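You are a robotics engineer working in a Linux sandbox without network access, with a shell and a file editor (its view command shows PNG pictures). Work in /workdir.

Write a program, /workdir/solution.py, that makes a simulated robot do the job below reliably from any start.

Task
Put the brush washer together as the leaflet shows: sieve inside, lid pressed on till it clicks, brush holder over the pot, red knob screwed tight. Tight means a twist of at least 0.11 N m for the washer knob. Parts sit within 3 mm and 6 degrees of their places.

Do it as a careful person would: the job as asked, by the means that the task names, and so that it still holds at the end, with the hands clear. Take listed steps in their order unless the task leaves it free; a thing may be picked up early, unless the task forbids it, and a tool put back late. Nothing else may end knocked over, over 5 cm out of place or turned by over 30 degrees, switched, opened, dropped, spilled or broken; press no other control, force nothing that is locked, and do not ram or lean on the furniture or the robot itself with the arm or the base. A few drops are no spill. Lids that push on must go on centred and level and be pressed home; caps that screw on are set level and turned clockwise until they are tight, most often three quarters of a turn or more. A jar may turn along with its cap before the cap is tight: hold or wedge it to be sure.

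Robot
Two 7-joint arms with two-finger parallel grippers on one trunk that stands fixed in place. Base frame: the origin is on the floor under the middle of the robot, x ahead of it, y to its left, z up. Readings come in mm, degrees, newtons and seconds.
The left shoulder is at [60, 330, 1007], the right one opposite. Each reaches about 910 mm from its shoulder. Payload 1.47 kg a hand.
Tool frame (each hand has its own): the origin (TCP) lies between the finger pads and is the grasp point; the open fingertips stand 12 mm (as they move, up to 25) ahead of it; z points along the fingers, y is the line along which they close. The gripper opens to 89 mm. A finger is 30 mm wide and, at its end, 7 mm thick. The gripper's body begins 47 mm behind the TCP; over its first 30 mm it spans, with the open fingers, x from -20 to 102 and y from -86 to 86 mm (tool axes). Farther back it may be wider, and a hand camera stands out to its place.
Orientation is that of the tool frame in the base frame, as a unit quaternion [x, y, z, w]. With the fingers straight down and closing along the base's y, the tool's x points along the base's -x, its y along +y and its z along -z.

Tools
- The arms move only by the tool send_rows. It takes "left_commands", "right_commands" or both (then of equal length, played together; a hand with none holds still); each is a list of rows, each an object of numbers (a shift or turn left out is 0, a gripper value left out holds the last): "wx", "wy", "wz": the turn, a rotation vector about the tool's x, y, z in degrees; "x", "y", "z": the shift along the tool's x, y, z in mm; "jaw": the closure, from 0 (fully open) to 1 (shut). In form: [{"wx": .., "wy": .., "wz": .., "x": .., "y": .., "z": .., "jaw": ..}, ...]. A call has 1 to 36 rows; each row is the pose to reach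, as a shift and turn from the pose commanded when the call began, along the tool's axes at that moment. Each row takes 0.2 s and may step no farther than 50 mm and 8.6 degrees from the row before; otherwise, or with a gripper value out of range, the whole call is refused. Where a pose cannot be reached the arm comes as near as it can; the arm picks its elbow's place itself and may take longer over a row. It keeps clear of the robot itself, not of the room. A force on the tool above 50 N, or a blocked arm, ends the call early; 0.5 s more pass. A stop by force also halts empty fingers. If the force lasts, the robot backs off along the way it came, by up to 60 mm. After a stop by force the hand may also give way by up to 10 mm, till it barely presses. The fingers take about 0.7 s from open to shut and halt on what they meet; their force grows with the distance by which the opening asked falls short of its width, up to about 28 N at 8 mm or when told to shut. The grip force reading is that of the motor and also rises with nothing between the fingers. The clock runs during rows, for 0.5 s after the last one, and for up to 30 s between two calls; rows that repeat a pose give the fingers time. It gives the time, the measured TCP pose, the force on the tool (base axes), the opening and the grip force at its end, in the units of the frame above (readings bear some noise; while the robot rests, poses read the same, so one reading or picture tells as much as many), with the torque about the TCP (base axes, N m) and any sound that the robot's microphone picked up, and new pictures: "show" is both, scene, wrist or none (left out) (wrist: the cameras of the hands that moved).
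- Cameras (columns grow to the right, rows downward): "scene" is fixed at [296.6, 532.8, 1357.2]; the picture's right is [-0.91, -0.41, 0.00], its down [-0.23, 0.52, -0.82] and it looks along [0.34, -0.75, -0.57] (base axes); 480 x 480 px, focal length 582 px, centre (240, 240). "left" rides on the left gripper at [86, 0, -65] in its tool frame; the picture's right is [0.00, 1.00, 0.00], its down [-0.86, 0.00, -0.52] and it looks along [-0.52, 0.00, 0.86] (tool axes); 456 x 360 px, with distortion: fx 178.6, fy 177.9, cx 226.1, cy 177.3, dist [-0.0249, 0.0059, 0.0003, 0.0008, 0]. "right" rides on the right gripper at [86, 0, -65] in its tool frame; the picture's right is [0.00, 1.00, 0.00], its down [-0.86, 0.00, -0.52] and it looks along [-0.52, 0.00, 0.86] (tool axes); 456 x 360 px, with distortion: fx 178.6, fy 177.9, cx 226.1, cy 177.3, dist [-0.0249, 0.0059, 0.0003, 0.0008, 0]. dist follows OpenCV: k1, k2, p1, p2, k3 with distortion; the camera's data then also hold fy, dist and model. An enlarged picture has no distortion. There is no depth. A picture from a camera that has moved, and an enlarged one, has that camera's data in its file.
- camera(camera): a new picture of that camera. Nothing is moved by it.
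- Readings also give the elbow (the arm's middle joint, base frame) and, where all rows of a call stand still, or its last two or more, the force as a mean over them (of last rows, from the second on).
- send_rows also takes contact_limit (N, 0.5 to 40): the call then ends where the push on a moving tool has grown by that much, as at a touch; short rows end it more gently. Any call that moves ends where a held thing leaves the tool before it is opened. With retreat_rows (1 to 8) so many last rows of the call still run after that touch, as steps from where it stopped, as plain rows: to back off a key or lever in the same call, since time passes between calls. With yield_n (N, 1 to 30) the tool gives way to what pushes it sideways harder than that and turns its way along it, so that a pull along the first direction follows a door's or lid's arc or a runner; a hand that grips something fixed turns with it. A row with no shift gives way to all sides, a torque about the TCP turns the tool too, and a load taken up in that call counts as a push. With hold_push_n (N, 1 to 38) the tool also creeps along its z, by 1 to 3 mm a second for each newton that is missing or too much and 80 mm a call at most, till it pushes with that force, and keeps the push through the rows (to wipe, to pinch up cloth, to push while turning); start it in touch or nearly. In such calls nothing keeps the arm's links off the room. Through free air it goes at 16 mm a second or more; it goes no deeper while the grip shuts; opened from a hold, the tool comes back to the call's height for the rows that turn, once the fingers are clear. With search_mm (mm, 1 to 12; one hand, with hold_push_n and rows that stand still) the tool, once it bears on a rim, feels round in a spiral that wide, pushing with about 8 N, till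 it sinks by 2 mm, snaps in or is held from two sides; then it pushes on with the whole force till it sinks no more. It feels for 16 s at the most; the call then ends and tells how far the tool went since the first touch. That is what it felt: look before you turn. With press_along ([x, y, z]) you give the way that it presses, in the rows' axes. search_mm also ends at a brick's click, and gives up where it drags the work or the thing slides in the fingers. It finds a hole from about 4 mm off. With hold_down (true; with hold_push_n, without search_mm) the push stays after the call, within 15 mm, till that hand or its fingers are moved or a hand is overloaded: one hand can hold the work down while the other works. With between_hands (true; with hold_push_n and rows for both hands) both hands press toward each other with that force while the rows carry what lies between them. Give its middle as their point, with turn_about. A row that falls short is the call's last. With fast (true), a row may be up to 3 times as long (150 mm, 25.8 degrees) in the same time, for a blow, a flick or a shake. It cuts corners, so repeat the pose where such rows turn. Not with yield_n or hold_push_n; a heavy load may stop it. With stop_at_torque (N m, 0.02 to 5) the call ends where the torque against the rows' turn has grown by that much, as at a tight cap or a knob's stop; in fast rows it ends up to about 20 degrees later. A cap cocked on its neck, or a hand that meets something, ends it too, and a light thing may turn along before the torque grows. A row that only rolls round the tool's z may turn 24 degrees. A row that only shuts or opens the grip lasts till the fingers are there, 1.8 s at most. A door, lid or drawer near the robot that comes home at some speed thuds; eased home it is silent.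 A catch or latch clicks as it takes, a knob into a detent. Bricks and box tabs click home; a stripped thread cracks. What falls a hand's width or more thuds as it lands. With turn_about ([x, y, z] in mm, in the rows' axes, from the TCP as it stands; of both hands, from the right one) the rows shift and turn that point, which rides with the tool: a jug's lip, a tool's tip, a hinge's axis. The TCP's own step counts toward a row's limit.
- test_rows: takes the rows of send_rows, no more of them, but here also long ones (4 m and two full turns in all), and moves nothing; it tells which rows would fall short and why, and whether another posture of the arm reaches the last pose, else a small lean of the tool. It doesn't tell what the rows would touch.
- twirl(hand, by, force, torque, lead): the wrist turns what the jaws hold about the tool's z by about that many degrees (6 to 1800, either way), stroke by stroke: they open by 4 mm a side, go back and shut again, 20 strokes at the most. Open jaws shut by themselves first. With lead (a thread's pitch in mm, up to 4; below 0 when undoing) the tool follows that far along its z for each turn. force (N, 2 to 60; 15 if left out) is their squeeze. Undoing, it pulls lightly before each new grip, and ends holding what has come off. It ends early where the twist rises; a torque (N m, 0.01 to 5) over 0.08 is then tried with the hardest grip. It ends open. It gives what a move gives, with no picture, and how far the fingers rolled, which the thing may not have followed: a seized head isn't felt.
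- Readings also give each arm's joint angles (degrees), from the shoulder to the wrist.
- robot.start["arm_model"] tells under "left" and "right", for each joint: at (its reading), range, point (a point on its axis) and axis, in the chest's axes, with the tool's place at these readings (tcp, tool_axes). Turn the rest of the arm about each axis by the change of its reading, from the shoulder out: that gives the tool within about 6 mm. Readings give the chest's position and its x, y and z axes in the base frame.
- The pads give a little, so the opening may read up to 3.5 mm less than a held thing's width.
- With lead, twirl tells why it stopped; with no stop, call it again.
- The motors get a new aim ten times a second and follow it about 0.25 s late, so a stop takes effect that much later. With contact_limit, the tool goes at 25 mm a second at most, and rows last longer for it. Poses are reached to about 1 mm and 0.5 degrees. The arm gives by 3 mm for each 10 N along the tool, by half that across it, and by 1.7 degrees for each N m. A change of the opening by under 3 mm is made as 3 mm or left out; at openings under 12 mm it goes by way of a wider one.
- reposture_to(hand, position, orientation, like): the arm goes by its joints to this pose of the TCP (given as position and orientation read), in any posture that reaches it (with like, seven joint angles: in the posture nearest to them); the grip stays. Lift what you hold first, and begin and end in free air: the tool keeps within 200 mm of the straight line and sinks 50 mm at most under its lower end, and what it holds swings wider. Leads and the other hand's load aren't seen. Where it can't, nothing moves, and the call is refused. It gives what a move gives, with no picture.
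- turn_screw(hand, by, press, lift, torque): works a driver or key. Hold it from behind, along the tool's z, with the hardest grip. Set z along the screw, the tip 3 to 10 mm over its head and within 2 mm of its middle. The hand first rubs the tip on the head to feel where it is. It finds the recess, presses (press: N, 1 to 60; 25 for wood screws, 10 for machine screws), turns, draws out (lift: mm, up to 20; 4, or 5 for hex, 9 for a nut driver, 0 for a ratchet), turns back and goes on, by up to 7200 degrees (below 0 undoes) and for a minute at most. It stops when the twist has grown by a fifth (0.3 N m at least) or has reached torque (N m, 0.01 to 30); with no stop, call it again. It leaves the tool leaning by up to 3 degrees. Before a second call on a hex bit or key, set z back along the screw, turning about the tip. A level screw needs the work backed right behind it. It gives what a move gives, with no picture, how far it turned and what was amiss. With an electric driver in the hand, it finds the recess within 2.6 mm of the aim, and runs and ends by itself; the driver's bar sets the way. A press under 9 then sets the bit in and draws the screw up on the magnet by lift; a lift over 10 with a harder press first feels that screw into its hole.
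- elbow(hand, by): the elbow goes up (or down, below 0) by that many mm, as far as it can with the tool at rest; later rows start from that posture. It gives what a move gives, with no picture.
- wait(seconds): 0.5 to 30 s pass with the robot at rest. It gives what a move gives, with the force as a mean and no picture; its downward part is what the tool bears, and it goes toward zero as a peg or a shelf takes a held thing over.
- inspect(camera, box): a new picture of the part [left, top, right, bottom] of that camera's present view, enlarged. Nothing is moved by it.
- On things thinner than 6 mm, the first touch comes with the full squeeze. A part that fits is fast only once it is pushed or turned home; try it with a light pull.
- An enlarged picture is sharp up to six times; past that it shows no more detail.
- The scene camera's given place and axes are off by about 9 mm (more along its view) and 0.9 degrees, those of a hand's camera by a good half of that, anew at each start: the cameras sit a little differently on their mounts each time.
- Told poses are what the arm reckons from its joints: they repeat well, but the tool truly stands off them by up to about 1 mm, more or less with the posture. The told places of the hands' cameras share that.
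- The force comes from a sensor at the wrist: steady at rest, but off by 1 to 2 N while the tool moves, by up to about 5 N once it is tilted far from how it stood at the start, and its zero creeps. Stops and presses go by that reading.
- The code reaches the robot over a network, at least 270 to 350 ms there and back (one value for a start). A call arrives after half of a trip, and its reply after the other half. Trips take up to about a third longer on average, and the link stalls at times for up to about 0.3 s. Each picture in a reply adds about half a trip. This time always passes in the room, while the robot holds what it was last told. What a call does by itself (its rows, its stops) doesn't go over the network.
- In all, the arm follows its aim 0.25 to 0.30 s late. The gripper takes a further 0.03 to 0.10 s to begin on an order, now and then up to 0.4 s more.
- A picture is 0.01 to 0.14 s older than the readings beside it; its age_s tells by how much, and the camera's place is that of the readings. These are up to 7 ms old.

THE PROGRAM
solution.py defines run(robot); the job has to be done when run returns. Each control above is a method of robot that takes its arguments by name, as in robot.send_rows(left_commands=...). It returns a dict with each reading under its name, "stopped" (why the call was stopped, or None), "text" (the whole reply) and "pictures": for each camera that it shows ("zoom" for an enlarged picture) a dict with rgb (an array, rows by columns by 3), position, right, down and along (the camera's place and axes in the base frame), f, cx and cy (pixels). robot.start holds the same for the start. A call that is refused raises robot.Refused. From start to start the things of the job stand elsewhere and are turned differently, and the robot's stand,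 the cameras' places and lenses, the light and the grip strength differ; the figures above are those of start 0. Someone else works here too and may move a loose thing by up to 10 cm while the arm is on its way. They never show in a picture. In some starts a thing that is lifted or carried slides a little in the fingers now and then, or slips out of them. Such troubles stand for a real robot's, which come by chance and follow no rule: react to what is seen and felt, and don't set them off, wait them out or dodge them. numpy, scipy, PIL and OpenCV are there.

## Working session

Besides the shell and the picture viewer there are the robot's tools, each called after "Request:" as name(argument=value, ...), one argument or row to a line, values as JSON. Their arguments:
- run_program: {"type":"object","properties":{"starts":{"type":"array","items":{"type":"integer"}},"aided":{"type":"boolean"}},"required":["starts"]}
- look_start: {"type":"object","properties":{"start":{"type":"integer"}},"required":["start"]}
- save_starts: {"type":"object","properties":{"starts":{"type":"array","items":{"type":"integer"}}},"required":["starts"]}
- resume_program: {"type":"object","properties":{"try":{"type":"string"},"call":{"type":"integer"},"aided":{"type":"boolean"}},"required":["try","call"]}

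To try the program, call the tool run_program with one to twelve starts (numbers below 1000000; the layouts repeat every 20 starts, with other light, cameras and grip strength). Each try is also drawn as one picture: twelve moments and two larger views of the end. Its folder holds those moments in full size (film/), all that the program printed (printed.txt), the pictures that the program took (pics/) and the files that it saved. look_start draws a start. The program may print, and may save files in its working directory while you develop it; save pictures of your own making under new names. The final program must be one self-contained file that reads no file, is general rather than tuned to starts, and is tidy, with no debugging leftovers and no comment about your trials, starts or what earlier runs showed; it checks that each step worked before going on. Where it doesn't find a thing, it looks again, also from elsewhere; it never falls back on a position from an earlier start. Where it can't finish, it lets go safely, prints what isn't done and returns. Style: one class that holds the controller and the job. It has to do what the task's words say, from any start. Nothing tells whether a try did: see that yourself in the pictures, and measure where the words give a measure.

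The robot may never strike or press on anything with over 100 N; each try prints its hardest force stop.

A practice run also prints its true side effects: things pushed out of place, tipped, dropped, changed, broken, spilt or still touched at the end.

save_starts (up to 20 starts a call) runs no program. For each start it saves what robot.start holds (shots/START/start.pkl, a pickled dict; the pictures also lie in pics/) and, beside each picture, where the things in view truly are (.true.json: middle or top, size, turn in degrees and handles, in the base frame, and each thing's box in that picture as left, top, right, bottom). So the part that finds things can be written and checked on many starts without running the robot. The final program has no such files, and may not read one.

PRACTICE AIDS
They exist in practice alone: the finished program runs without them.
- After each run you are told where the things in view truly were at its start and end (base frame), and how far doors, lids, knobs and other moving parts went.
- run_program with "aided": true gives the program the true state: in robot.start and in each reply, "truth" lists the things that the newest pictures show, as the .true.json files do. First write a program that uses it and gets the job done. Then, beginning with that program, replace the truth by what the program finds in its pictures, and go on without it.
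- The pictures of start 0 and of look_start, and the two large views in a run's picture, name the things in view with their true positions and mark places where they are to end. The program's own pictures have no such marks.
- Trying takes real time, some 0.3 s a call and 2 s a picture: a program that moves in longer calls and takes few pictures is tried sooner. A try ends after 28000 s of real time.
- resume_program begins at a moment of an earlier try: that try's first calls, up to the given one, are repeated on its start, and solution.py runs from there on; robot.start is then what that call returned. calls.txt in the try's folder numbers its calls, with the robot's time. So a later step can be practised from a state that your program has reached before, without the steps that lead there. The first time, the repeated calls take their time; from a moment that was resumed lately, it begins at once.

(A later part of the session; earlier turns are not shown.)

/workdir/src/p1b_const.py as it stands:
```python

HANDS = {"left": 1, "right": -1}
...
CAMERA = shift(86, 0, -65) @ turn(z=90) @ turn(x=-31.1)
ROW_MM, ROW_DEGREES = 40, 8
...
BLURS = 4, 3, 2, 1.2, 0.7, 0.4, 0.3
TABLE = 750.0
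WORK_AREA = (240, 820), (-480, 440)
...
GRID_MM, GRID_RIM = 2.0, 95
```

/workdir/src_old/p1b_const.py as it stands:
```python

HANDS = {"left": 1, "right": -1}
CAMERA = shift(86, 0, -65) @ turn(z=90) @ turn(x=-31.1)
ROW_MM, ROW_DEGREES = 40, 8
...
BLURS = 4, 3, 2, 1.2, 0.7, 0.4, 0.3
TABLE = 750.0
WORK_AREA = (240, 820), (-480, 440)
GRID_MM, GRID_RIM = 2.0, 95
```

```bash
        load.pose, load.gap = inv(level) @ best.pose, self.gap(load.hand)
        return riding, best

    def off_seat(self, name, pose):
        """How far the part's foot is beside its seat, how far over it, and how much it leans."""
        foot = PARTS[name].foot.mean(0)
        miss = apply(pose, foot) - apply(self.seat(name), foot)
        return np.linalg.norm(miss[:2]), miss[2], lean(pose)

    def sits_right(self, name):
        aside, over, tilt = self.off_seat(name, self.poses[name])
        yaw = wrap(heading(self.poses[name]) - heading(self.poses["pot"])) * (name == "holder")
        return aside < 6 and abs(over) < PARTS[name].home + 2 and tilt < 13 and abs(yaw) < 10

    def check_assembly(self, hand, name):
        """Looks at the pot and a part on it; tells whether the part sits in its place."""
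        points = np.vstack([apply(self.poses[each], THINGS[each].form.cloud) for each in ("pot", name)])
        views = self.two_views(hand, self.tool(hand), points, 8)
        self.locate_pot(views)
        found = self.pinpoint(name, views, [self.poses[name]], [2, 2, 3, 3, 3, 3], PARTS[name].foot.mean(0))
        self.poses[name] = found.pose
        return found.score > 0.4 and self.sits_right(name)

E
cat > src/c5_job.py <<'E'
    # ---- handling ----

    def load_pose(self):
        return self.tool(self.held.hand) @ self.held.pose

    def tool_for(self, place, rise=0.0):
        """The tool pose that holds the load so far over this place."""
        return shift(z=rise) @ place @ inv(self.held.pose)

    def reach_round(self, hand, tool, width):
        """Brings the open fingers down round a part."""
        self.travel(hand, backed(tool, HOVER - 5), width + FINGER_ROOM)
        for by in 12, 0:
            if self.creep(hand, backed(tool, by), 4, contact_limit=6)["stopped"]:
                raise Setback("something is in the way of the fingers")
        if not self.near(hand, tool, 3):
            raise Setback(f"the {hand} arm fell short")

    def pick_up(self, name, route):
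        hand, tool = route.hand, route.take.tool
        self.reach_round(hand, tool, route.width)
        if self.open_to(hand, 0)["stopped"] or not max(route.width - 4.5, 1) < self.gap(hand) < route.width + 2:
            self.open_to(hand, route.width + FINGER_ROOM)
            raise Setback(f"the fingers missed the {name}")
        centring = shift(y=-(inv(self.tool(hand)) @ tool)[1, 3])
        self.held = Record(name=name, hand=hand, pose=centring @ inv(self.tool(hand)) @ route.take.place,
                           width=route.width, gap=self.gap(hand), setbacks=0)
        del self.poses[name]
        try:
            self.lift_clear()
        except Setback:
            self.put_down_here()
            raise

    def lift_clear(self):
        """Lifts the load until it is seen to hang clear of all that it stood on or in."""
        hand, form = self.held.hand, THINGS[self.held.name].form
        for count in range(4):
            for rise in range(0, 120, 5):
                pose = shift(z=rise) @ self.load_pose()
                gaps = [separation((form, pose), other) for other in self.bodies()
                        if other[1] is not self.poses.get("lid") or self.held.name != "post"]
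                if min(*gaps, apply(pose, form.cloud)[:, 2].min() - TABLE) > (12 if count else 18):
                    break
            if count and not rise:
                return
            self.check_move(hand, self.move(hand, shift(z=rise) @ self.tool(hand)))
            self.check_load()
        raise Setback(f"the {self.held.name} does not come free")

    def release(self):
        load = self.held
        self.poses[load.name], self.held = self.load_pose(), None
        self.open_to(load.hand, load.width + FINGER_ROOM)
        self.draw_back(load.hand)

    def draw_back(self, hand):
        goal = backed(self.tool(hand), HOVER)
        if self.move(hand, goal)["stopped"]:
            self.move(hand, goal)

    def put_down_here(self):
        """Lowers what is in the fingers till it or they bear on something, and lets go."""
        hand, tool = self.held.hand, self.tool(self.held.hand)
        if self.gap(hand) > 1:
            self.creep(hand, shift(z=TABLE - tool[2, 3]) @ tool, 1.5, contact_limit=4)
        self.astray.add(self.held.name)
        self.release()

    def set_down(self, place):
        """Puts the load down on the board, or the post back into its block."""
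        hand, in_block = self.held.hand, self.held.name == "post" and lean(place) < 1
        self.travel(hand, self.tool_for(place, 45 if in_block else 25))
        self.check_load()
        self.creep(hand, self.tool_for(place, 32 if in_block else 5), 3, contact_limit=6)
        self.creep(hand, self.tool_for(place, -14), 0.8, contact_limit=4)
        if in_block:
            self.slide_home(place)
        self.astray.add(self.held.name)
        self.release()

    # ---- the job ----

    def seat(self, name):
        return self.poses["pot"] @ PARTS[name].seat

    def line_up(self, spin):
        """Holds the load over its base and looks at both; gives its place, turned by spin."""
        name, hand = self.held.name, self.held.hand
        part, on_pot = PARTS[name], PARTS[name].base == "pot"
        mouth = apply(self.poses["pot"] if on_pot else self.seat("post"), part.mouth)
        views = self.two_views(hand, self.tool_for(self.seat(name) @ spin, part.entry + 25), mouth, 14)
        self.check_load(views)
        if on_pot:
            return self.locate_pot(views) @ part.seat @ spin
        top = apply(self.locate_post(views), (0, 0, 160)) - apply(self.seat("post"), (0, 0, 160))
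        return shift(*top) @ self.seat(name) @ spin

    def height_over(self, place):
        foot = PARTS[self.held.name].foot.mean(0)
        return apply(self.load_pose(), foot)[2] - apply(place, foot)[2]

    def touch_down(self, place):
        """Lowers the load toward its place until it bears on something."""
        hand, part = self.held.hand, PARTS[self.held.name]
        self.travel(hand, self.tool_for(place, part.entry + 22))
        for height, step in (part.entry + 12, 10), (part.entry + 6, 3):
            self.check_move(hand, self.creep(hand, self.tool_for(place, height), step, contact_limit=6))
        if not self.creep(hand, self.tool_for(place, -8), 1.2, contact_limit=4)["stopped"]:
            raise Setback(f"nothing takes the {self.held.name}")
        self.check_move(hand, {"stopped": None})

    def slide_home(self, place):
        """Feels round where the load has caught; tells whether it is home."""
        hand, home = self.held.hand, PARTS[self.held.name].home
        if self.height_over(place) > home:
            self.press(hand, 8, 0.4, search_mm=3.5)
        return self.height_over(place) <= home

    def snap_home(self, place, feel):
        """Presses the lid, harder once it is over the rim; tells whether it clicked."""
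        hand, sounds = self.held.hand, len(self.sounds)
        if feel:
            self.slide_home(place)
        for force in 12, 24, 38:
            if not self.clicked and (force < 30 or self.height_over(place) <= PARTS["lid"].home):
                self.press(hand, force, 3)
            self.clicked = "snap" in " ".join(self.sounds[sounds:])
        self.press(hand, 1, 2)
        self.note("pot", shift(*(self.load_pose() - place)[:2, 3] * self.clicked) @ self.poses["pot"])
        return self.clicked

    def fit_load(self, spin):
        """Puts the load into its seat and lets go."""
        name, hand, part = self.held.name, self.held.hand, PARTS[self.held.name]
        for attempt in range(3):
            place = self.line_up(spin)
            self.touch_down(place)
            if self.snap_home(place, attempt > 0) if name == "lid" else self.slide_home(place):
                break
            rise = max(part.entry + 15 - self.height_over(place), 5)
            self.check_move(hand, self.move(hand, shift(z=rise) @ self.tool(hand)))
        else:
            raise Setback(f"the {name} won't go in")
        self.release()
        self.poses[name] = self.seat(name) @ spin @ part.resting
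        self.fitted.append(name)
        if not self.check_assembly(hand, name):
            self.fitted.remove(name)
            raise Setback(f"the {name} does not sit right")

    def fetch(self, name):
        """Finds out just how the part lies and picks it up; gives the route that it is to go."""
        route = self.plan(name)
        for _ in range(3):
            self.park(OTHER[route.hand])
            self.examine(name, route)
            route, looked = self.plan(name), route
            if route.hand == looked.hand:
                break
        self.pick_up(name, route)
        return route

    def install(self, name):
        """Takes a part from where and how it lies to its seat, putting it down on the way if need be."""
        for _ in range(8):
            if not self.held and name in self.astray and name in self.poses:
                self.look_over(name)
                if self.sits_right(name) and (name != "lid" or self.clicked):
                    self.fitted.append(name)
                    return
            route = self.plan(name, self.held.setbacks < 2) if self.held else self.fetch(name)
            if route.seated:
                self.fit_load(inv(self.seat(name)) @ route.put.place)
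                return
            self.set_down(route.put.place)
        raise Setback(f"the {name} can't be brought to the pot")

    def twirl(self, hand, tool, by, torque):
        """Turns the knob and brings the hand back to its axis; tells whether the twist rose."""
        reply = self.call("twirl", hand=hand, by=by, force=20, torque=torque, lead=float(np.sign(by)))
        self.move(hand, shift(*tool[:3, 3]) @ turn(z=heading(self.tool(hand)) + 180) @ DOWN)
        return "twist" in (reply["stopped"] or "")

    def tighten(self):
        """Runs the knob down its thread and tightens it."""
        grip = PARTS["knob"].holds[0].grips[0]
        place = shift(*apply(self.poses["post"], (0, 0, 160))[:2], self.seat("knob")[2, 3] + 3)
        stances = {hand: self.stance(hand, grip, turns("knob", place), ["knob", "post"], 0) for hand in HANDS}
        if not any(stances.values()):
            raise Setback("no way to reach the knob")
        hand = self.choose_hand(stances)
        tool = stances[hand].tool
        views = self.two_views(hand, backed(tool, HOVER - 20), apply(self.seat("post"), POST_TOP), 16,
                               grip.width + FINGER_ROOM)
        found = self.pinpoint("knob", views, [self.poses["knob"]], [3, 3, 2, 1, 1, 1])
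        if found.score < 0.4:
            self.fitted.remove("knob")
            raise Setback("the knob is not where it was")
        tool[:2, 3] = apply(found.pose, (0, 0, 7))[:2]
        self.reach_round(hand, tool, grip.width)
        tight = (any(self.twirl(hand, tool, 720, 0.07) for _ in range(5))
                 and any(self.twirl(hand, tool, 60, TIGHT) for _ in range(6)))
        self.open_to(hand, grip.width + FINGER_ROOM)
        self.draw_back(hand)
        self.poses["knob"] = shift(z=-3) @ place
        self.poses["holder"] = self.seat("holder")
        if not self.check_assembly(hand, "knob") or not tight:
            self.fitted.remove("knob")
            raise Setback("the knob did not come tight")
        if self.off_seat("knob", self.poses["knob"])[1] > 3.5:
            raise Setback("the knob is not down")
        self.tight = True

    def withdraw(self):
        """After a setback: finds out whether the load is still there, and raises the hands."""
        if self.held:
            self.open_to(self.held.hand, 0)
            self.held.setbacks += 1
            self.held.gap = self.gap(self.held.hand)
            if self.held.gap < 1 or self.held.setbacks > 3:
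                self.put_down_here()
        for hand in HANDS:
            if self.tool(hand)[2, 3] < 960:
                self.draw_back(hand)

    def finish(self):
        """Puts down what is still held, takes the hands away and tells what is not done."""
        with suppress(Setback):
            if self.held:
                self.set_down(self.plan(self.held.name, to_seat=False).put.place)
        with suppress(Setback):
            if self.held:
                self.put_down_here()
            for hand in HANDS:
                self.park(hand)
        for name in PARTS:
            if name not in self.fitted:
                print(f"Not done: the {name} is not fitted.")
        print("Done: the brush washer is put together." if self.tight else "Not done: the knob is not tight.")

    def do_job(self):
        for count in range(16):
            name = None
            try:
                self.survey(count)
                for name in PARTS:
                    if name not in self.fitted:
                        self.install(name)
                self.tighten()
                break
            except Setback as setback:
                print(f"Looking again: {setback}.")
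                self.astray |= {name} - {None}
                with suppress(Setback):
                    self.withdraw()
        self.finish()
E
python3 - <<'E'
def sub(f,a,b,cnt=1):
    s=open(f).read(); assert a in s,(f,a); open(f,'w').write(s.replace(a,b,cnt))
sub('src/p0_head.py',"from types","from itertools import chain, product\nfrom types")
sub('src/p1b_const.py','HANDS = {"left": 1, "right": -1}\n','HANDS = {"left": 1, "right": -1}\nOTHER = {"left": "right", "right": "left"}\n')
sub('src/p1b_const.py','GRID_MM,','ON_THE_POT = 50, 79, 96\nGRID_MM,')
sub('src/p5_search.py','def level_maps','''def around(point, reach):
    return [(at - reach, at + reach) for at in point[:2]]


def level_maps''')
sub('src/c1_arm.py','''        reply = getattr(self.robot, control)(**arguments)
''','''        try:
            reply = getattr(self.robot, control)(**arguments)
        except self.robot.Refused as refusal:
            raise Setback(f"{control} was refused: {refusal}") from refusal
''')
sub('src/c2_see.py',"self.robot.inspect(camera=hand, box=box)",'self.call("inspect", camera=hand, box=box)')
E
./mk.sh
cat > t_rec.py <<'E'
import pickle,glob,sys,time
from solution import *
import dv
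from dv import revive,NAMES
np.set_printoptions(precision=1,suppress=True,linewidth=170)
class R: pass
names=sys.argv[1].split(','); ims=[]
for f in sorted(glob.glob('runs/021_*/survey%s.pkl'%sys.argv[2])):
    d=pickle.load(open(f,'rb')); views=[revive(v) for v in d['views']]
    for v in views: v.slack=.7,.25
    r=R(); r.start=pickle.load(open('shots/0/start.pkl','rb')); w=Washer(r); T=dv.truth(d['truth']); w.poses={k:T[k] for k in('pot','board') if k in T}
    w.astray=set(PARTS); line=f[9:16]
    for t in d['truth']:
        n=NAMES.get(t['name'])
        if n not in names or t['centre'][2]<700: continue
        t0=time.time(); b=w.find_in_place(n,views) or w.recognise(n,views)
        if not b: line+=f" | {n} NONE true {t['tilt']}"; continue
        P=apply(b.pose,b.form.cloud); e=middle(n,b.pose)-t['centre']; bad=np.linalg.norm(e)>9 or abs(lean(b.pose)-t['tilt'])>15
        line+=f" | {n} {'BAD' if bad else 'ok'} s{b.score:.2f} r{b.rank:.2f} e{np.linalg.norm(e):.0f} l{lean(b.pose):.0f}/{t['tilt']} {time.time()-t0:.0f}s"
    print(line,flush=True)
E
(python3 t_rec.py sieve,lid,knob 0 > v/r1.txt 2>&1 &); python3 t_rec.py post,holder 0; sleep 20; cat v/r1.txt
```

```text
start11 | post ok s0.76 r0.60 e2 l94/95 10s | holder ok s0.96 r0.52 e2 l2/0 13s
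start12 | post BAD s0.63 r0.53 e11 l81/90 9s | holder ok s0.75 r0.41 e2 l168/170 12s
start13 | post ok s0.67 r0.56 e5 l90/90 9s | holder ok s0.85 r0.45 e5 l4/0 11s
start15 | post ok s0.74 r0.66 e0 l0/0 0s | holder ok s0.81 r0.42 e3 l166/167 11s
start18 | post BAD s0.52 r0.35 e158 l90/85 9s | holder ok s0.72 r0.41 e1 l1/1 13s
start3/ | post ok s0.80 r0.78 e0 l0/0 0s | holder ok s0.89 r0.57 e1 l1/0 12s
start4/ | post BAD s0.48 r0.34 e315 l87/97 8s | holder BAD s0.88 r0.32 e241 l30/90 11s
start9/ | post ok s0.73 r0.61 e2 l84/90 9s | holder ok s0.88 r0.51 e3 l4/0 11s
start11 | knob ok s0.93 r0.73 e3 l2/0 5s
start12 | sieve ok s0.73 r0.47 e1 l6/6 9s | knob BAD s0.71 r0.42 e287 l126/180 4s
start13 | sieve BAD s0.43 r0.31 e250 l39/111 8s | lid ok s0.86 r0.65 e3 l2/1 7s | knob ok s0.84 r0.65 e2 l2/0 4s
start15 | sieve ok s0.80 r0.48 e1 l5/5 9s | lid ok s0.82 r0.66 e1 l0/0 8s | knob BAD s0.84 r0.43 e70 l39/0 4s
start18 | sieve ok s0.87 r0.73 e1 l1/0 9s | lid ok s0.88 r0.73 e0 l0/0 8s | knob ok s0.78 r0.61 e1 l3/0 5s
start3/ | sieve ok s0.82 r0.55 e2 l5/5 9s | lid ok s0.92 r0.67 e2 l5/5 8s | knob ok s0.82 r0.64 e3 l179/180 5s
start4/ | sieve ok s0.66 r0.42 e3 l7/7 8s | lid ok s0.72 r0.51 e2 l0/0 7s | knob BAD s0.73 r0.35 e334 l44/50 4s
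start9/ | sieve ok s0.77 r0.59 e1 l0/0 8s | lid ok s0.89 r0.61 e2 l35/35 8s | knob BAD s0.81 r0.56 e3 l12/180 4s
```

```bash
cd /workdir; ls; cat mk.sh; wc -l src/*; cat src/p0*
```

```text
an1.py
ba.py
ba2.py
ba3.py
ba_cam.pkl
ba_tool.pkl
dev_base.py
devh.py
dv.py
e1.py
e2.py
e3.py
e4.py
e5.py
e6.py
e7.py
exp1.py
exp2.py
exp3.py
lg.sh
mk.sh
mont.py
pics
runs
shots
sm.py
solution.py
src
src_old
st.py
start0
t_dbg.py
t_held.py
t_k.py
t_knob.py
t_knob2.py
t_lay.py
t_lid.py
t_lid2.py
t_p.py
t_plan.py
t_rec.py
t_search.py
t_search2.py
t_slide.py
v
#!/bin/bash
cd /workdir; cat src/p0_head.py src/p1_geom.py src/p1b_const.py src/p[2-9]_*.py src/c[0-9]_*.py "$@" > solution.py; python3 -c "import solution"
   18 src/c0_init.py
  117 src/c1_arm.py
   43 src/c2_see.py
  192 src/c3_plan.py
  221 src/c4_find.py
  257 src/c5_job.py
   13 src/p0_head.py
   66 src/p1_geom.py
   11 src/p1b_const.py
  125 src/p2_shapes.py
  120 src/p3_vision.py
  112 src/p4_parts.py
  100 src/p5_search.py
  114 src/p6_job.py
 1509 total
"""Assembles the brush washer: sieve, lid, post, brush holder and knob.

Poses are 4 x 4 matrices in the base frame; lengths are in mm and angles in degrees.
"""
from contextlib import suppress
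from functools import lru_cache
from itertools import chain, product
from types import SimpleNamespace as Record

import cv2
import numpy as np
from scipy.spatial.transform import Rotation
```

```bash
cd /workdir; cat src/p1* src/p2* src/p3*
```

```text
def shift(x=0.0, y=0.0, z=0.0):
    pose = np.eye(4)
    pose[:3, 3] = x, y, z
    return pose


def turn(x=0.0, y=0.0, z=0.0):
    """The pose that turns by this rotation vector."""
    pose = np.eye(4)
    pose[:3, :3] = cv2.Rodrigues(np.radians([x, y, z]))[0]
    return pose


def inv(pose):
    back = np.eye(4)
    back[:3, :3] = pose[:3, :3].T
    back[:3, 3] = -pose[:3, 3] @ pose[:3, :3]
    return back


def apply(pose, points):
    return np.asarray(points, float) @ pose[:3, :3].T + pose[:3, 3]


def unit(vectors):
    return vectors / np.maximum(np.linalg.norm(vectors, axis=-1, keepdims=True), 1e-9)


def rotvec(pose):
    return Rotation.from_matrix(pose[:3, :3]).as_rotvec(degrees=True)


def nudged(pose, step):
    """The pose shifted by step[:3] and turned about its origin by step[3:], in base axes."""
    moved = turn(*step[3:]) @ pose
    moved[:3, 3] = pose[:3, 3] + step[:3]
    return moved


def offset(start, end):
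    """The step for which nudged(start, step) is end."""
    return np.r_[end[:3, 3] - start[:3, 3], rotvec(end @ inv(start))]


def swing(start, end):
    """The shortest turn from one direction to another, as a rotation vector."""
    axis = np.cross(start, end)
    return unit(axis) * np.degrees(np.arctan2(np.linalg.norm(axis), np.dot(start, end)))


def heading(pose):
    return np.degrees(np.arctan2(pose[1, 0], pose[0, 0]))


def lean(pose):
    return np.degrees(np.arccos(np.clip(pose[2, 2], -1, 1)))


def wrap(angle, period=360):
    return (angle + period / 2) % period - period / 2


UP = np.array([0.0, 0.0, 1.0])
DOWN = turn(y=180)
CORNERS = np.array([[1, 1], [1, -1], [-1, 1], [-1, -1]])

HANDS = {"left": 1, "right": -1}
OTHER = {"left": "right", "right": "left"}
CAMERA = shift(86, 0, -65) @ turn(z=90) @ turn(x=-31.1)
ROW_MM, ROW_DEGREES = 40, 8
STRAIGHTEST_ELBOW, WIDEST_ROLL, MOST_TWIST = 35, 155, 25
BLURS = 4, 3, 2, 1.2, 0.7, 0.4, 0.3
TABLE = 750.0
WORK_AREA = (240, 820), (-480, 440)
ON_THE_POT = 50, 79, 96
GRID_MM, GRID_RIM = 2.0, 95


def bar(x, y, z, corner=0.0, hollow=False, edges="tbs"):
    """An upright prism over these ranges; edges names what shows: top, bottom, sides."""
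    low, high = np.array([x, y, z], float).T
    return Record(middle=(low + high) / 2, half=(high - low) / 2, corner=corner,
                  hollow=hollow, edges=edges)


def square(side, z, x=0.0, **more):
    return bar((x - side / 2, x + side / 2), (-side / 2, side / 2), z, **more)


def disc(radius, z, x=0.0, y=0.0, **more):
    return bar((x - radius, x + radius), (y - radius, y + radius), z, corner=radius, **more)


def outline(prism, spacing):
    """Points round a prism at its middle height, and the outline's directions there."""
    core = prism.half[:2] - prism.corner
    points, ways = [], []
    for quarter in range(4):
        frame = turn(z=90 * quarter)[:3, :3]
        out, along = core[quarter % 2], core[1 - quarter % 2]
        count = int(np.ceil(2 * along / spacing - 1e-6))
        span = max(along - 0.6, 0.0)
        for at in (np.arange(count) + 0.5) / max(count, 1) * 2 - 1:
            points.append(frame @ (out + prism.corner, at * span, 0))
            ways.append(frame[:, 1])
        count = int(np.ceil(prism.corner * np.pi / 2 / spacing)) if prism.corner > core.min() / 4 else 0
        for at in (np.arange(count) + 0.5) / max(count, 1) * np.pi / 2:
            cos, sin = np.cos(at), np.sin(at)
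            points.append(frame @ (out + prism.corner * cos, along + prism.corner * sin, 0))
            ways.append(frame @ (-sin, cos, 0))
    return np.array(points) + prism.middle, np.array(ways)


def shape(*prisms):
    """A rigid shape, with points on its level edges and a cloud of points on its skin."""
    points, ways, cloud = [np.zeros((0, 3))], [np.zeros((0, 3))], []
    for prism in prisms:
        ring, along = outline(prism, np.clip(prism.half[:2].sum() / 18, 1.2, 8))
        for edge, side in ("t", 1), ("b", -1):
            if edge in prism.edges:
                points.append(ring + side * prism.half[2] * UP)
                ways.append(along)
        if not prism.hollow:
            ring = outline(prism, 9)[0]
            if not prism.corner:
                ring = np.vstack([ring, prism.middle + np.c_[CORNERS, np.zeros(4)] * prism.half])
            for height in np.linspace(-1, 1, 2 + int(prism.half[2] / 5)):
                cloud.append(ring + height * prism.half[2] * UP)
    solids, cloud = [prism for prism in prisms if not prism.hollow], np.vstack(cloud)
    return Record(prisms=prisms, points=np.vstack(points), ways=np.vstack(ways),
                  cloud=cloud, low=cloud.min(0), high=cloud.max(0),
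                  middles=np.array([p.middle for p in solids]),
                  cores=np.array([p.half - (p.corner, p.corner, 0) for p in solids]),
                  corners=np.array([p.corner for p in solids]))


def lying(form, pose):
    """A shape turned as in pose, lying on z = 0 with its middle over the origin."""
    cloud = apply(pose, form.cloud)
    return shift(*-apply(pose, (form.low + form.high) / 2)[:2], -cloud[:, 2].min()) @ pose


def distance(form, points):
    """The signed distance of points from a shape, in the shape's frame; holes count as filled."""
    beyond = np.abs(points[..., None, :] - form.middles) - form.cores
    x, y, z = beyond[..., 0], beyond[..., 1], beyond[..., 2]
    flat = np.hypot(np.maximum(x, 0), np.maximum(y, 0)) + np.minimum(np.maximum(x, y), 0) - form.corners
    each = np.hypot(np.maximum(flat, 0), np.maximum(z, 0)) + np.minimum(np.maximum(flat, z), 0)
    return each.min(-1)


def edges(form, eye):
    """Points and directions of a shape's level edges and of its sides as seen from eye."""
    points, ways = [form.points], [form.ways]
    for prism in form.prisms:
        if "s" not in prism.edges:
            continue
        count = int(np.clip(prism.half[2] / 0.8, 3, 30))
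        heights = ((np.arange(count) + 0.5) / count * 2 - 1) * (prism.half[2] - 0.6)
        pivots = prism.middle[:2] + CORNERS * (prism.half[:2] - prism.corner)
        rays = pivots - eye[:2]
        ranges = np.linalg.norm(rays, axis=1)
        if np.all(np.abs(eye[:2] - prism.middle[:2]) < prism.half[:2] + 2):
            continue
        ahead = np.arctan2(*(prism.middle[:2] - eye[:2])[::-1])
        bearings = (np.arctan2(rays[:, 1], rays[:, 0]) - ahead + np.pi) % (2 * np.pi) - np.pi
        for side in 1, -1:
            grazing = bearings + side * np.arcsin(np.minimum(prism.corner / ranges, 1))
            outer = np.argmax(side * grazing)
            angle = ahead + grazing[outer]
            foot = pivots[outer] + side * prism.corner * np.array([-np.sin(angle), np.cos(angle)])
            points.append(np.c_[np.tile(foot, (count, 1)), prism.middle[2] + heights])
            ways.append(np.tile(UP, (count, 1)))
    return np.vstack(points), np.vstack(ways)


def unhidden(points, eye, bodies):
    """Which points no body hides from eye; bodies are pairs of a shape and its pose."""
    rays = unit(eye - points)
    ranges = np.linalg.norm(eye - points, axis=1) - 45
    free = np.ones(len(points), bool)
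    for form, pose in bodies:
        starts, ways = apply(inv(pose), points), rays @ pose[:3, :3]
        gone = np.full(len(points), 0.4)
        going = np.flatnonzero(free)
        while len(going):
            gap = distance(form, starts[going] + gone[going, None] * ways[going])
            free[going[gap < -0.1]] = False
            gone[going] += np.maximum(gap, 0.5 + 0.06 * gone[going])
            going = going[free[going] & (gone[going] < ranges[going])]
    return free


def separation(first, second, enough=30.0):
    """The least distance between two bodies, as far as it is under enough."""
    least = enough
    for (form, pose), (other, place) in (first, second), (second, first):
        points = apply(inv(pose) @ place, other.cloud)
        near = np.all((points > form.low - enough) & (points < form.high + enough), axis=1)
        least = distance(form, points[near]).min(initial=least)
    return least


def project(view, points):
    """Pixels and depths of base-frame points."""
    local = apply(inv(view.pose), points)
    depths = np.maximum(local[..., 2], 1.0)
    return local[..., :2] / depths[..., None] * view.f + view.centre, depths


def framed(view, pixels, margin=2):
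    return np.all((pixels > margin) & (pixels < np.array(view.rgb.shape[1::-1]) - 1 - margin), axis=-1)


def sample(image, pixels):
    return cv2.remap(image, pixels.astype(np.float32), None, cv2.INTER_LINEAR,
                     borderMode=cv2.BORDER_REPLICATE)


def make_view(picture, pose, hands=()):
    """A picture with its camera's pose, its colour gradients and the hands that it may show."""
    smooth = cv2.GaussianBlur(picture["rgb"].astype(np.float32), (0, 0), 0.8)
    slopes = [cv2.Sobel(smooth, cv2.CV_32F, x, 1 - x, scale=1 / 8) for x in (1, 0)]
    grain = np.percentile(np.linalg.norm(slopes[0], axis=2), 35)
    return Record(pose=pose, f=picture["f"], centre=np.array([picture["cx"], picture["cy"]]) - 0.5,
                  rgb=smooth, slopes=slopes, grain=max(grain, 0.4), hands=list(hands), slack=(0.4, 0.08))


def visible_edges(view, form, pose, others):
    """The shape's edge points that the view shows, and their directions."""
    eye = view.pose[:3, 3]
    points, ways = edges(form, apply(inv(pose), eye))
    places = apply(pose, points)
    keep = framed(view, project(view, places)[0])
    keep &= np.abs(np.sum(unit(places - eye) * (ways @ pose[:3, :3].T), axis=1)) < 0.97
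    keep[keep] = unhidden(places[keep], eye, [(form, pose), *others, *view.hands])
    return points[keep], ways[keep]


def match_edges(view, places, ways, reach):
    """Looks across projected edges; gives pixels, normals, and offsets and weights of edges found."""
    pixels = project(view, places)[0]
    along = unit(project(view, places + 0.1 * ways)[0] - pixels)
    normals = along[:, ::-1] * (1, -1)
    steps = np.arange(-reach - 1, reach + 2)
    grid = pixels[:, None] + steps[:, None] * normals[:, None]
    right, down = (sum(sample(slope, grid + side * along[:, None]) for side in (-1.5, 0, 1.5)) / 3
                   for slope in view.slopes)
    across, astray = (np.linalg.norm(right * way[:, :1, None] + down * way[:, 1:, None], axis=2)
                      for way in (normals, along))
    before, here, after = across[:, :-2], across[:, 1:-1], across[:, 2:]
    strength = np.maximum(here - 2 * astray[:, 1:-1] - view.grain, 0)
    strength *= (here > before) & (here >= after) & framed(view, grid[:, 1:-1], 1)
    offsets = steps[1:-1] + 0.5 * (after - before) / np.maximum(2 * here - before - after, 1e-6)
    weights = strength / (strength + 3 * view.grain + 0.15 * strength.max(1, keepdims=True))
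    best = np.argsort(-weights, axis=1)[:, :5]
    return (pixels, normals, np.take_along_axis(offsets, best, 1),
            np.take_along_axis(weights, best, 1))


def pulls(gaps, weights, blur):
    """How far each edge point is drawn by the edges near it, and how firmly."""
    shares = weights * np.exp(-0.5 * np.minimum(gaps / blur, 20) ** 2)
    total = shares.sum(1)
    return (shares * gaps).sum(1) / (total + 1e-9), total / (total + 0.15) * shares.max(1) ** 0.5


def pixel_slopes(view, places, normals, origin):
    """How pixels move along their normals as the places are nudged about origin."""
    local = apply(inv(view.pose), places)
    sideways = np.c_[normals, -np.sum(normals * local[:, :2], axis=1) / local[:, 2]]
    slopes = sideways * (view.f / local[:, 2:]) @ view.pose[:3, :3].T
    return np.c_[slopes, np.radians(np.cross(places - origin, slopes))]


def fit(views, form, pose, slack, blurs, others=(), pivot=(0, 0, 0)):
    """Moves a shape till its edges lie on those in the views; the views give a little too.

    slack is how far it may well shift (mm), turn about the pivot in it (degrees) and stretch along
    y (a share). blurs are the distances (mm) over which edges attract, round by round. The score
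    is the share of the edges that were found.
    """
    views = [Record(**vars(view)) for view in views]
    body, stretch = Record(pose=pose @ shift(*pivot)), 0.0
    movers = [*views, body]
    anchors = [mover.pose for mover in movers]
    prior = np.concatenate([*(np.repeat(view.slack, 3) for view in views), [*slack, 1e-6][:7]]) ** -2.0

    def placed(points):
        return (points - pivot) @ body.pose[:3, :3].T * (1, 1 + stretch, 1) + body.pose[:3, 3]

    for blur in blurs:
        matches = []
        for v, view in enumerate(views):
            points, ways = visible_edges(view, form, body.pose @ inv(shift(*pivot)), others)
            if len(points) >= 8:
                width = max(blur * view.f / np.median(project(view, placed(points))[1]), 0.8)
                found = match_edges(view, placed(points), ways @ body.pose[:3, :3].T, int(2.5 * width + 3))
                matches.append((v, points, width, *found))
        for _ in range(3):
            normal = np.diag(prior)
            wanted = prior * np.concatenate([*(offset(m.pose, a) for m, a in zip(movers, anchors)), [-stretch]])
            for v, points, width, pixels, normals, offsets, weights in matches:
                view, places, origin = views[v], placed(points), body.pose[:3, 3]
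                moved = np.sum((project(view, places)[0] - pixels) * normals, axis=1)
                gaps, trust = pulls(offsets - moved[:, None], weights, width)
                trust *= min(1, 100 / len(points)) / width ** 2
                own = pixel_slopes(view, places, normals, origin)
                slopes = np.c_[-pixel_slopes(view, places, normals, view.pose[:3, 3]), own,
                               own[:, 1] * (places[:, 1] - origin[1])]
                index = np.r_[6 * v:6 * v + 6, -7:0]
                normal[np.ix_(index, index)] += slopes.T * trust @ slopes
                wanted[index] += slopes.T @ (trust * gaps)
            steps = np.linalg.solve(normal, wanted)
            stretch += steps[-1]
            for mover, step in zip(movers, steps[:-1].reshape(-1, 6)):
                mover.pose = nudged(mover.pose, step)
    hits = [(weights * (np.abs(offsets) < width + 0.4)).max(1) > 0.25
            for _, _, width, _, _, offsets, weights in matches]
    return Record(form=form, pose=body.pose @ inv(shift(*pivot)), views=views, stretch=stretch,
                  seen=sum(map(len, hits)), score=np.concatenate(hits).mean() if hits else 0.0)
```

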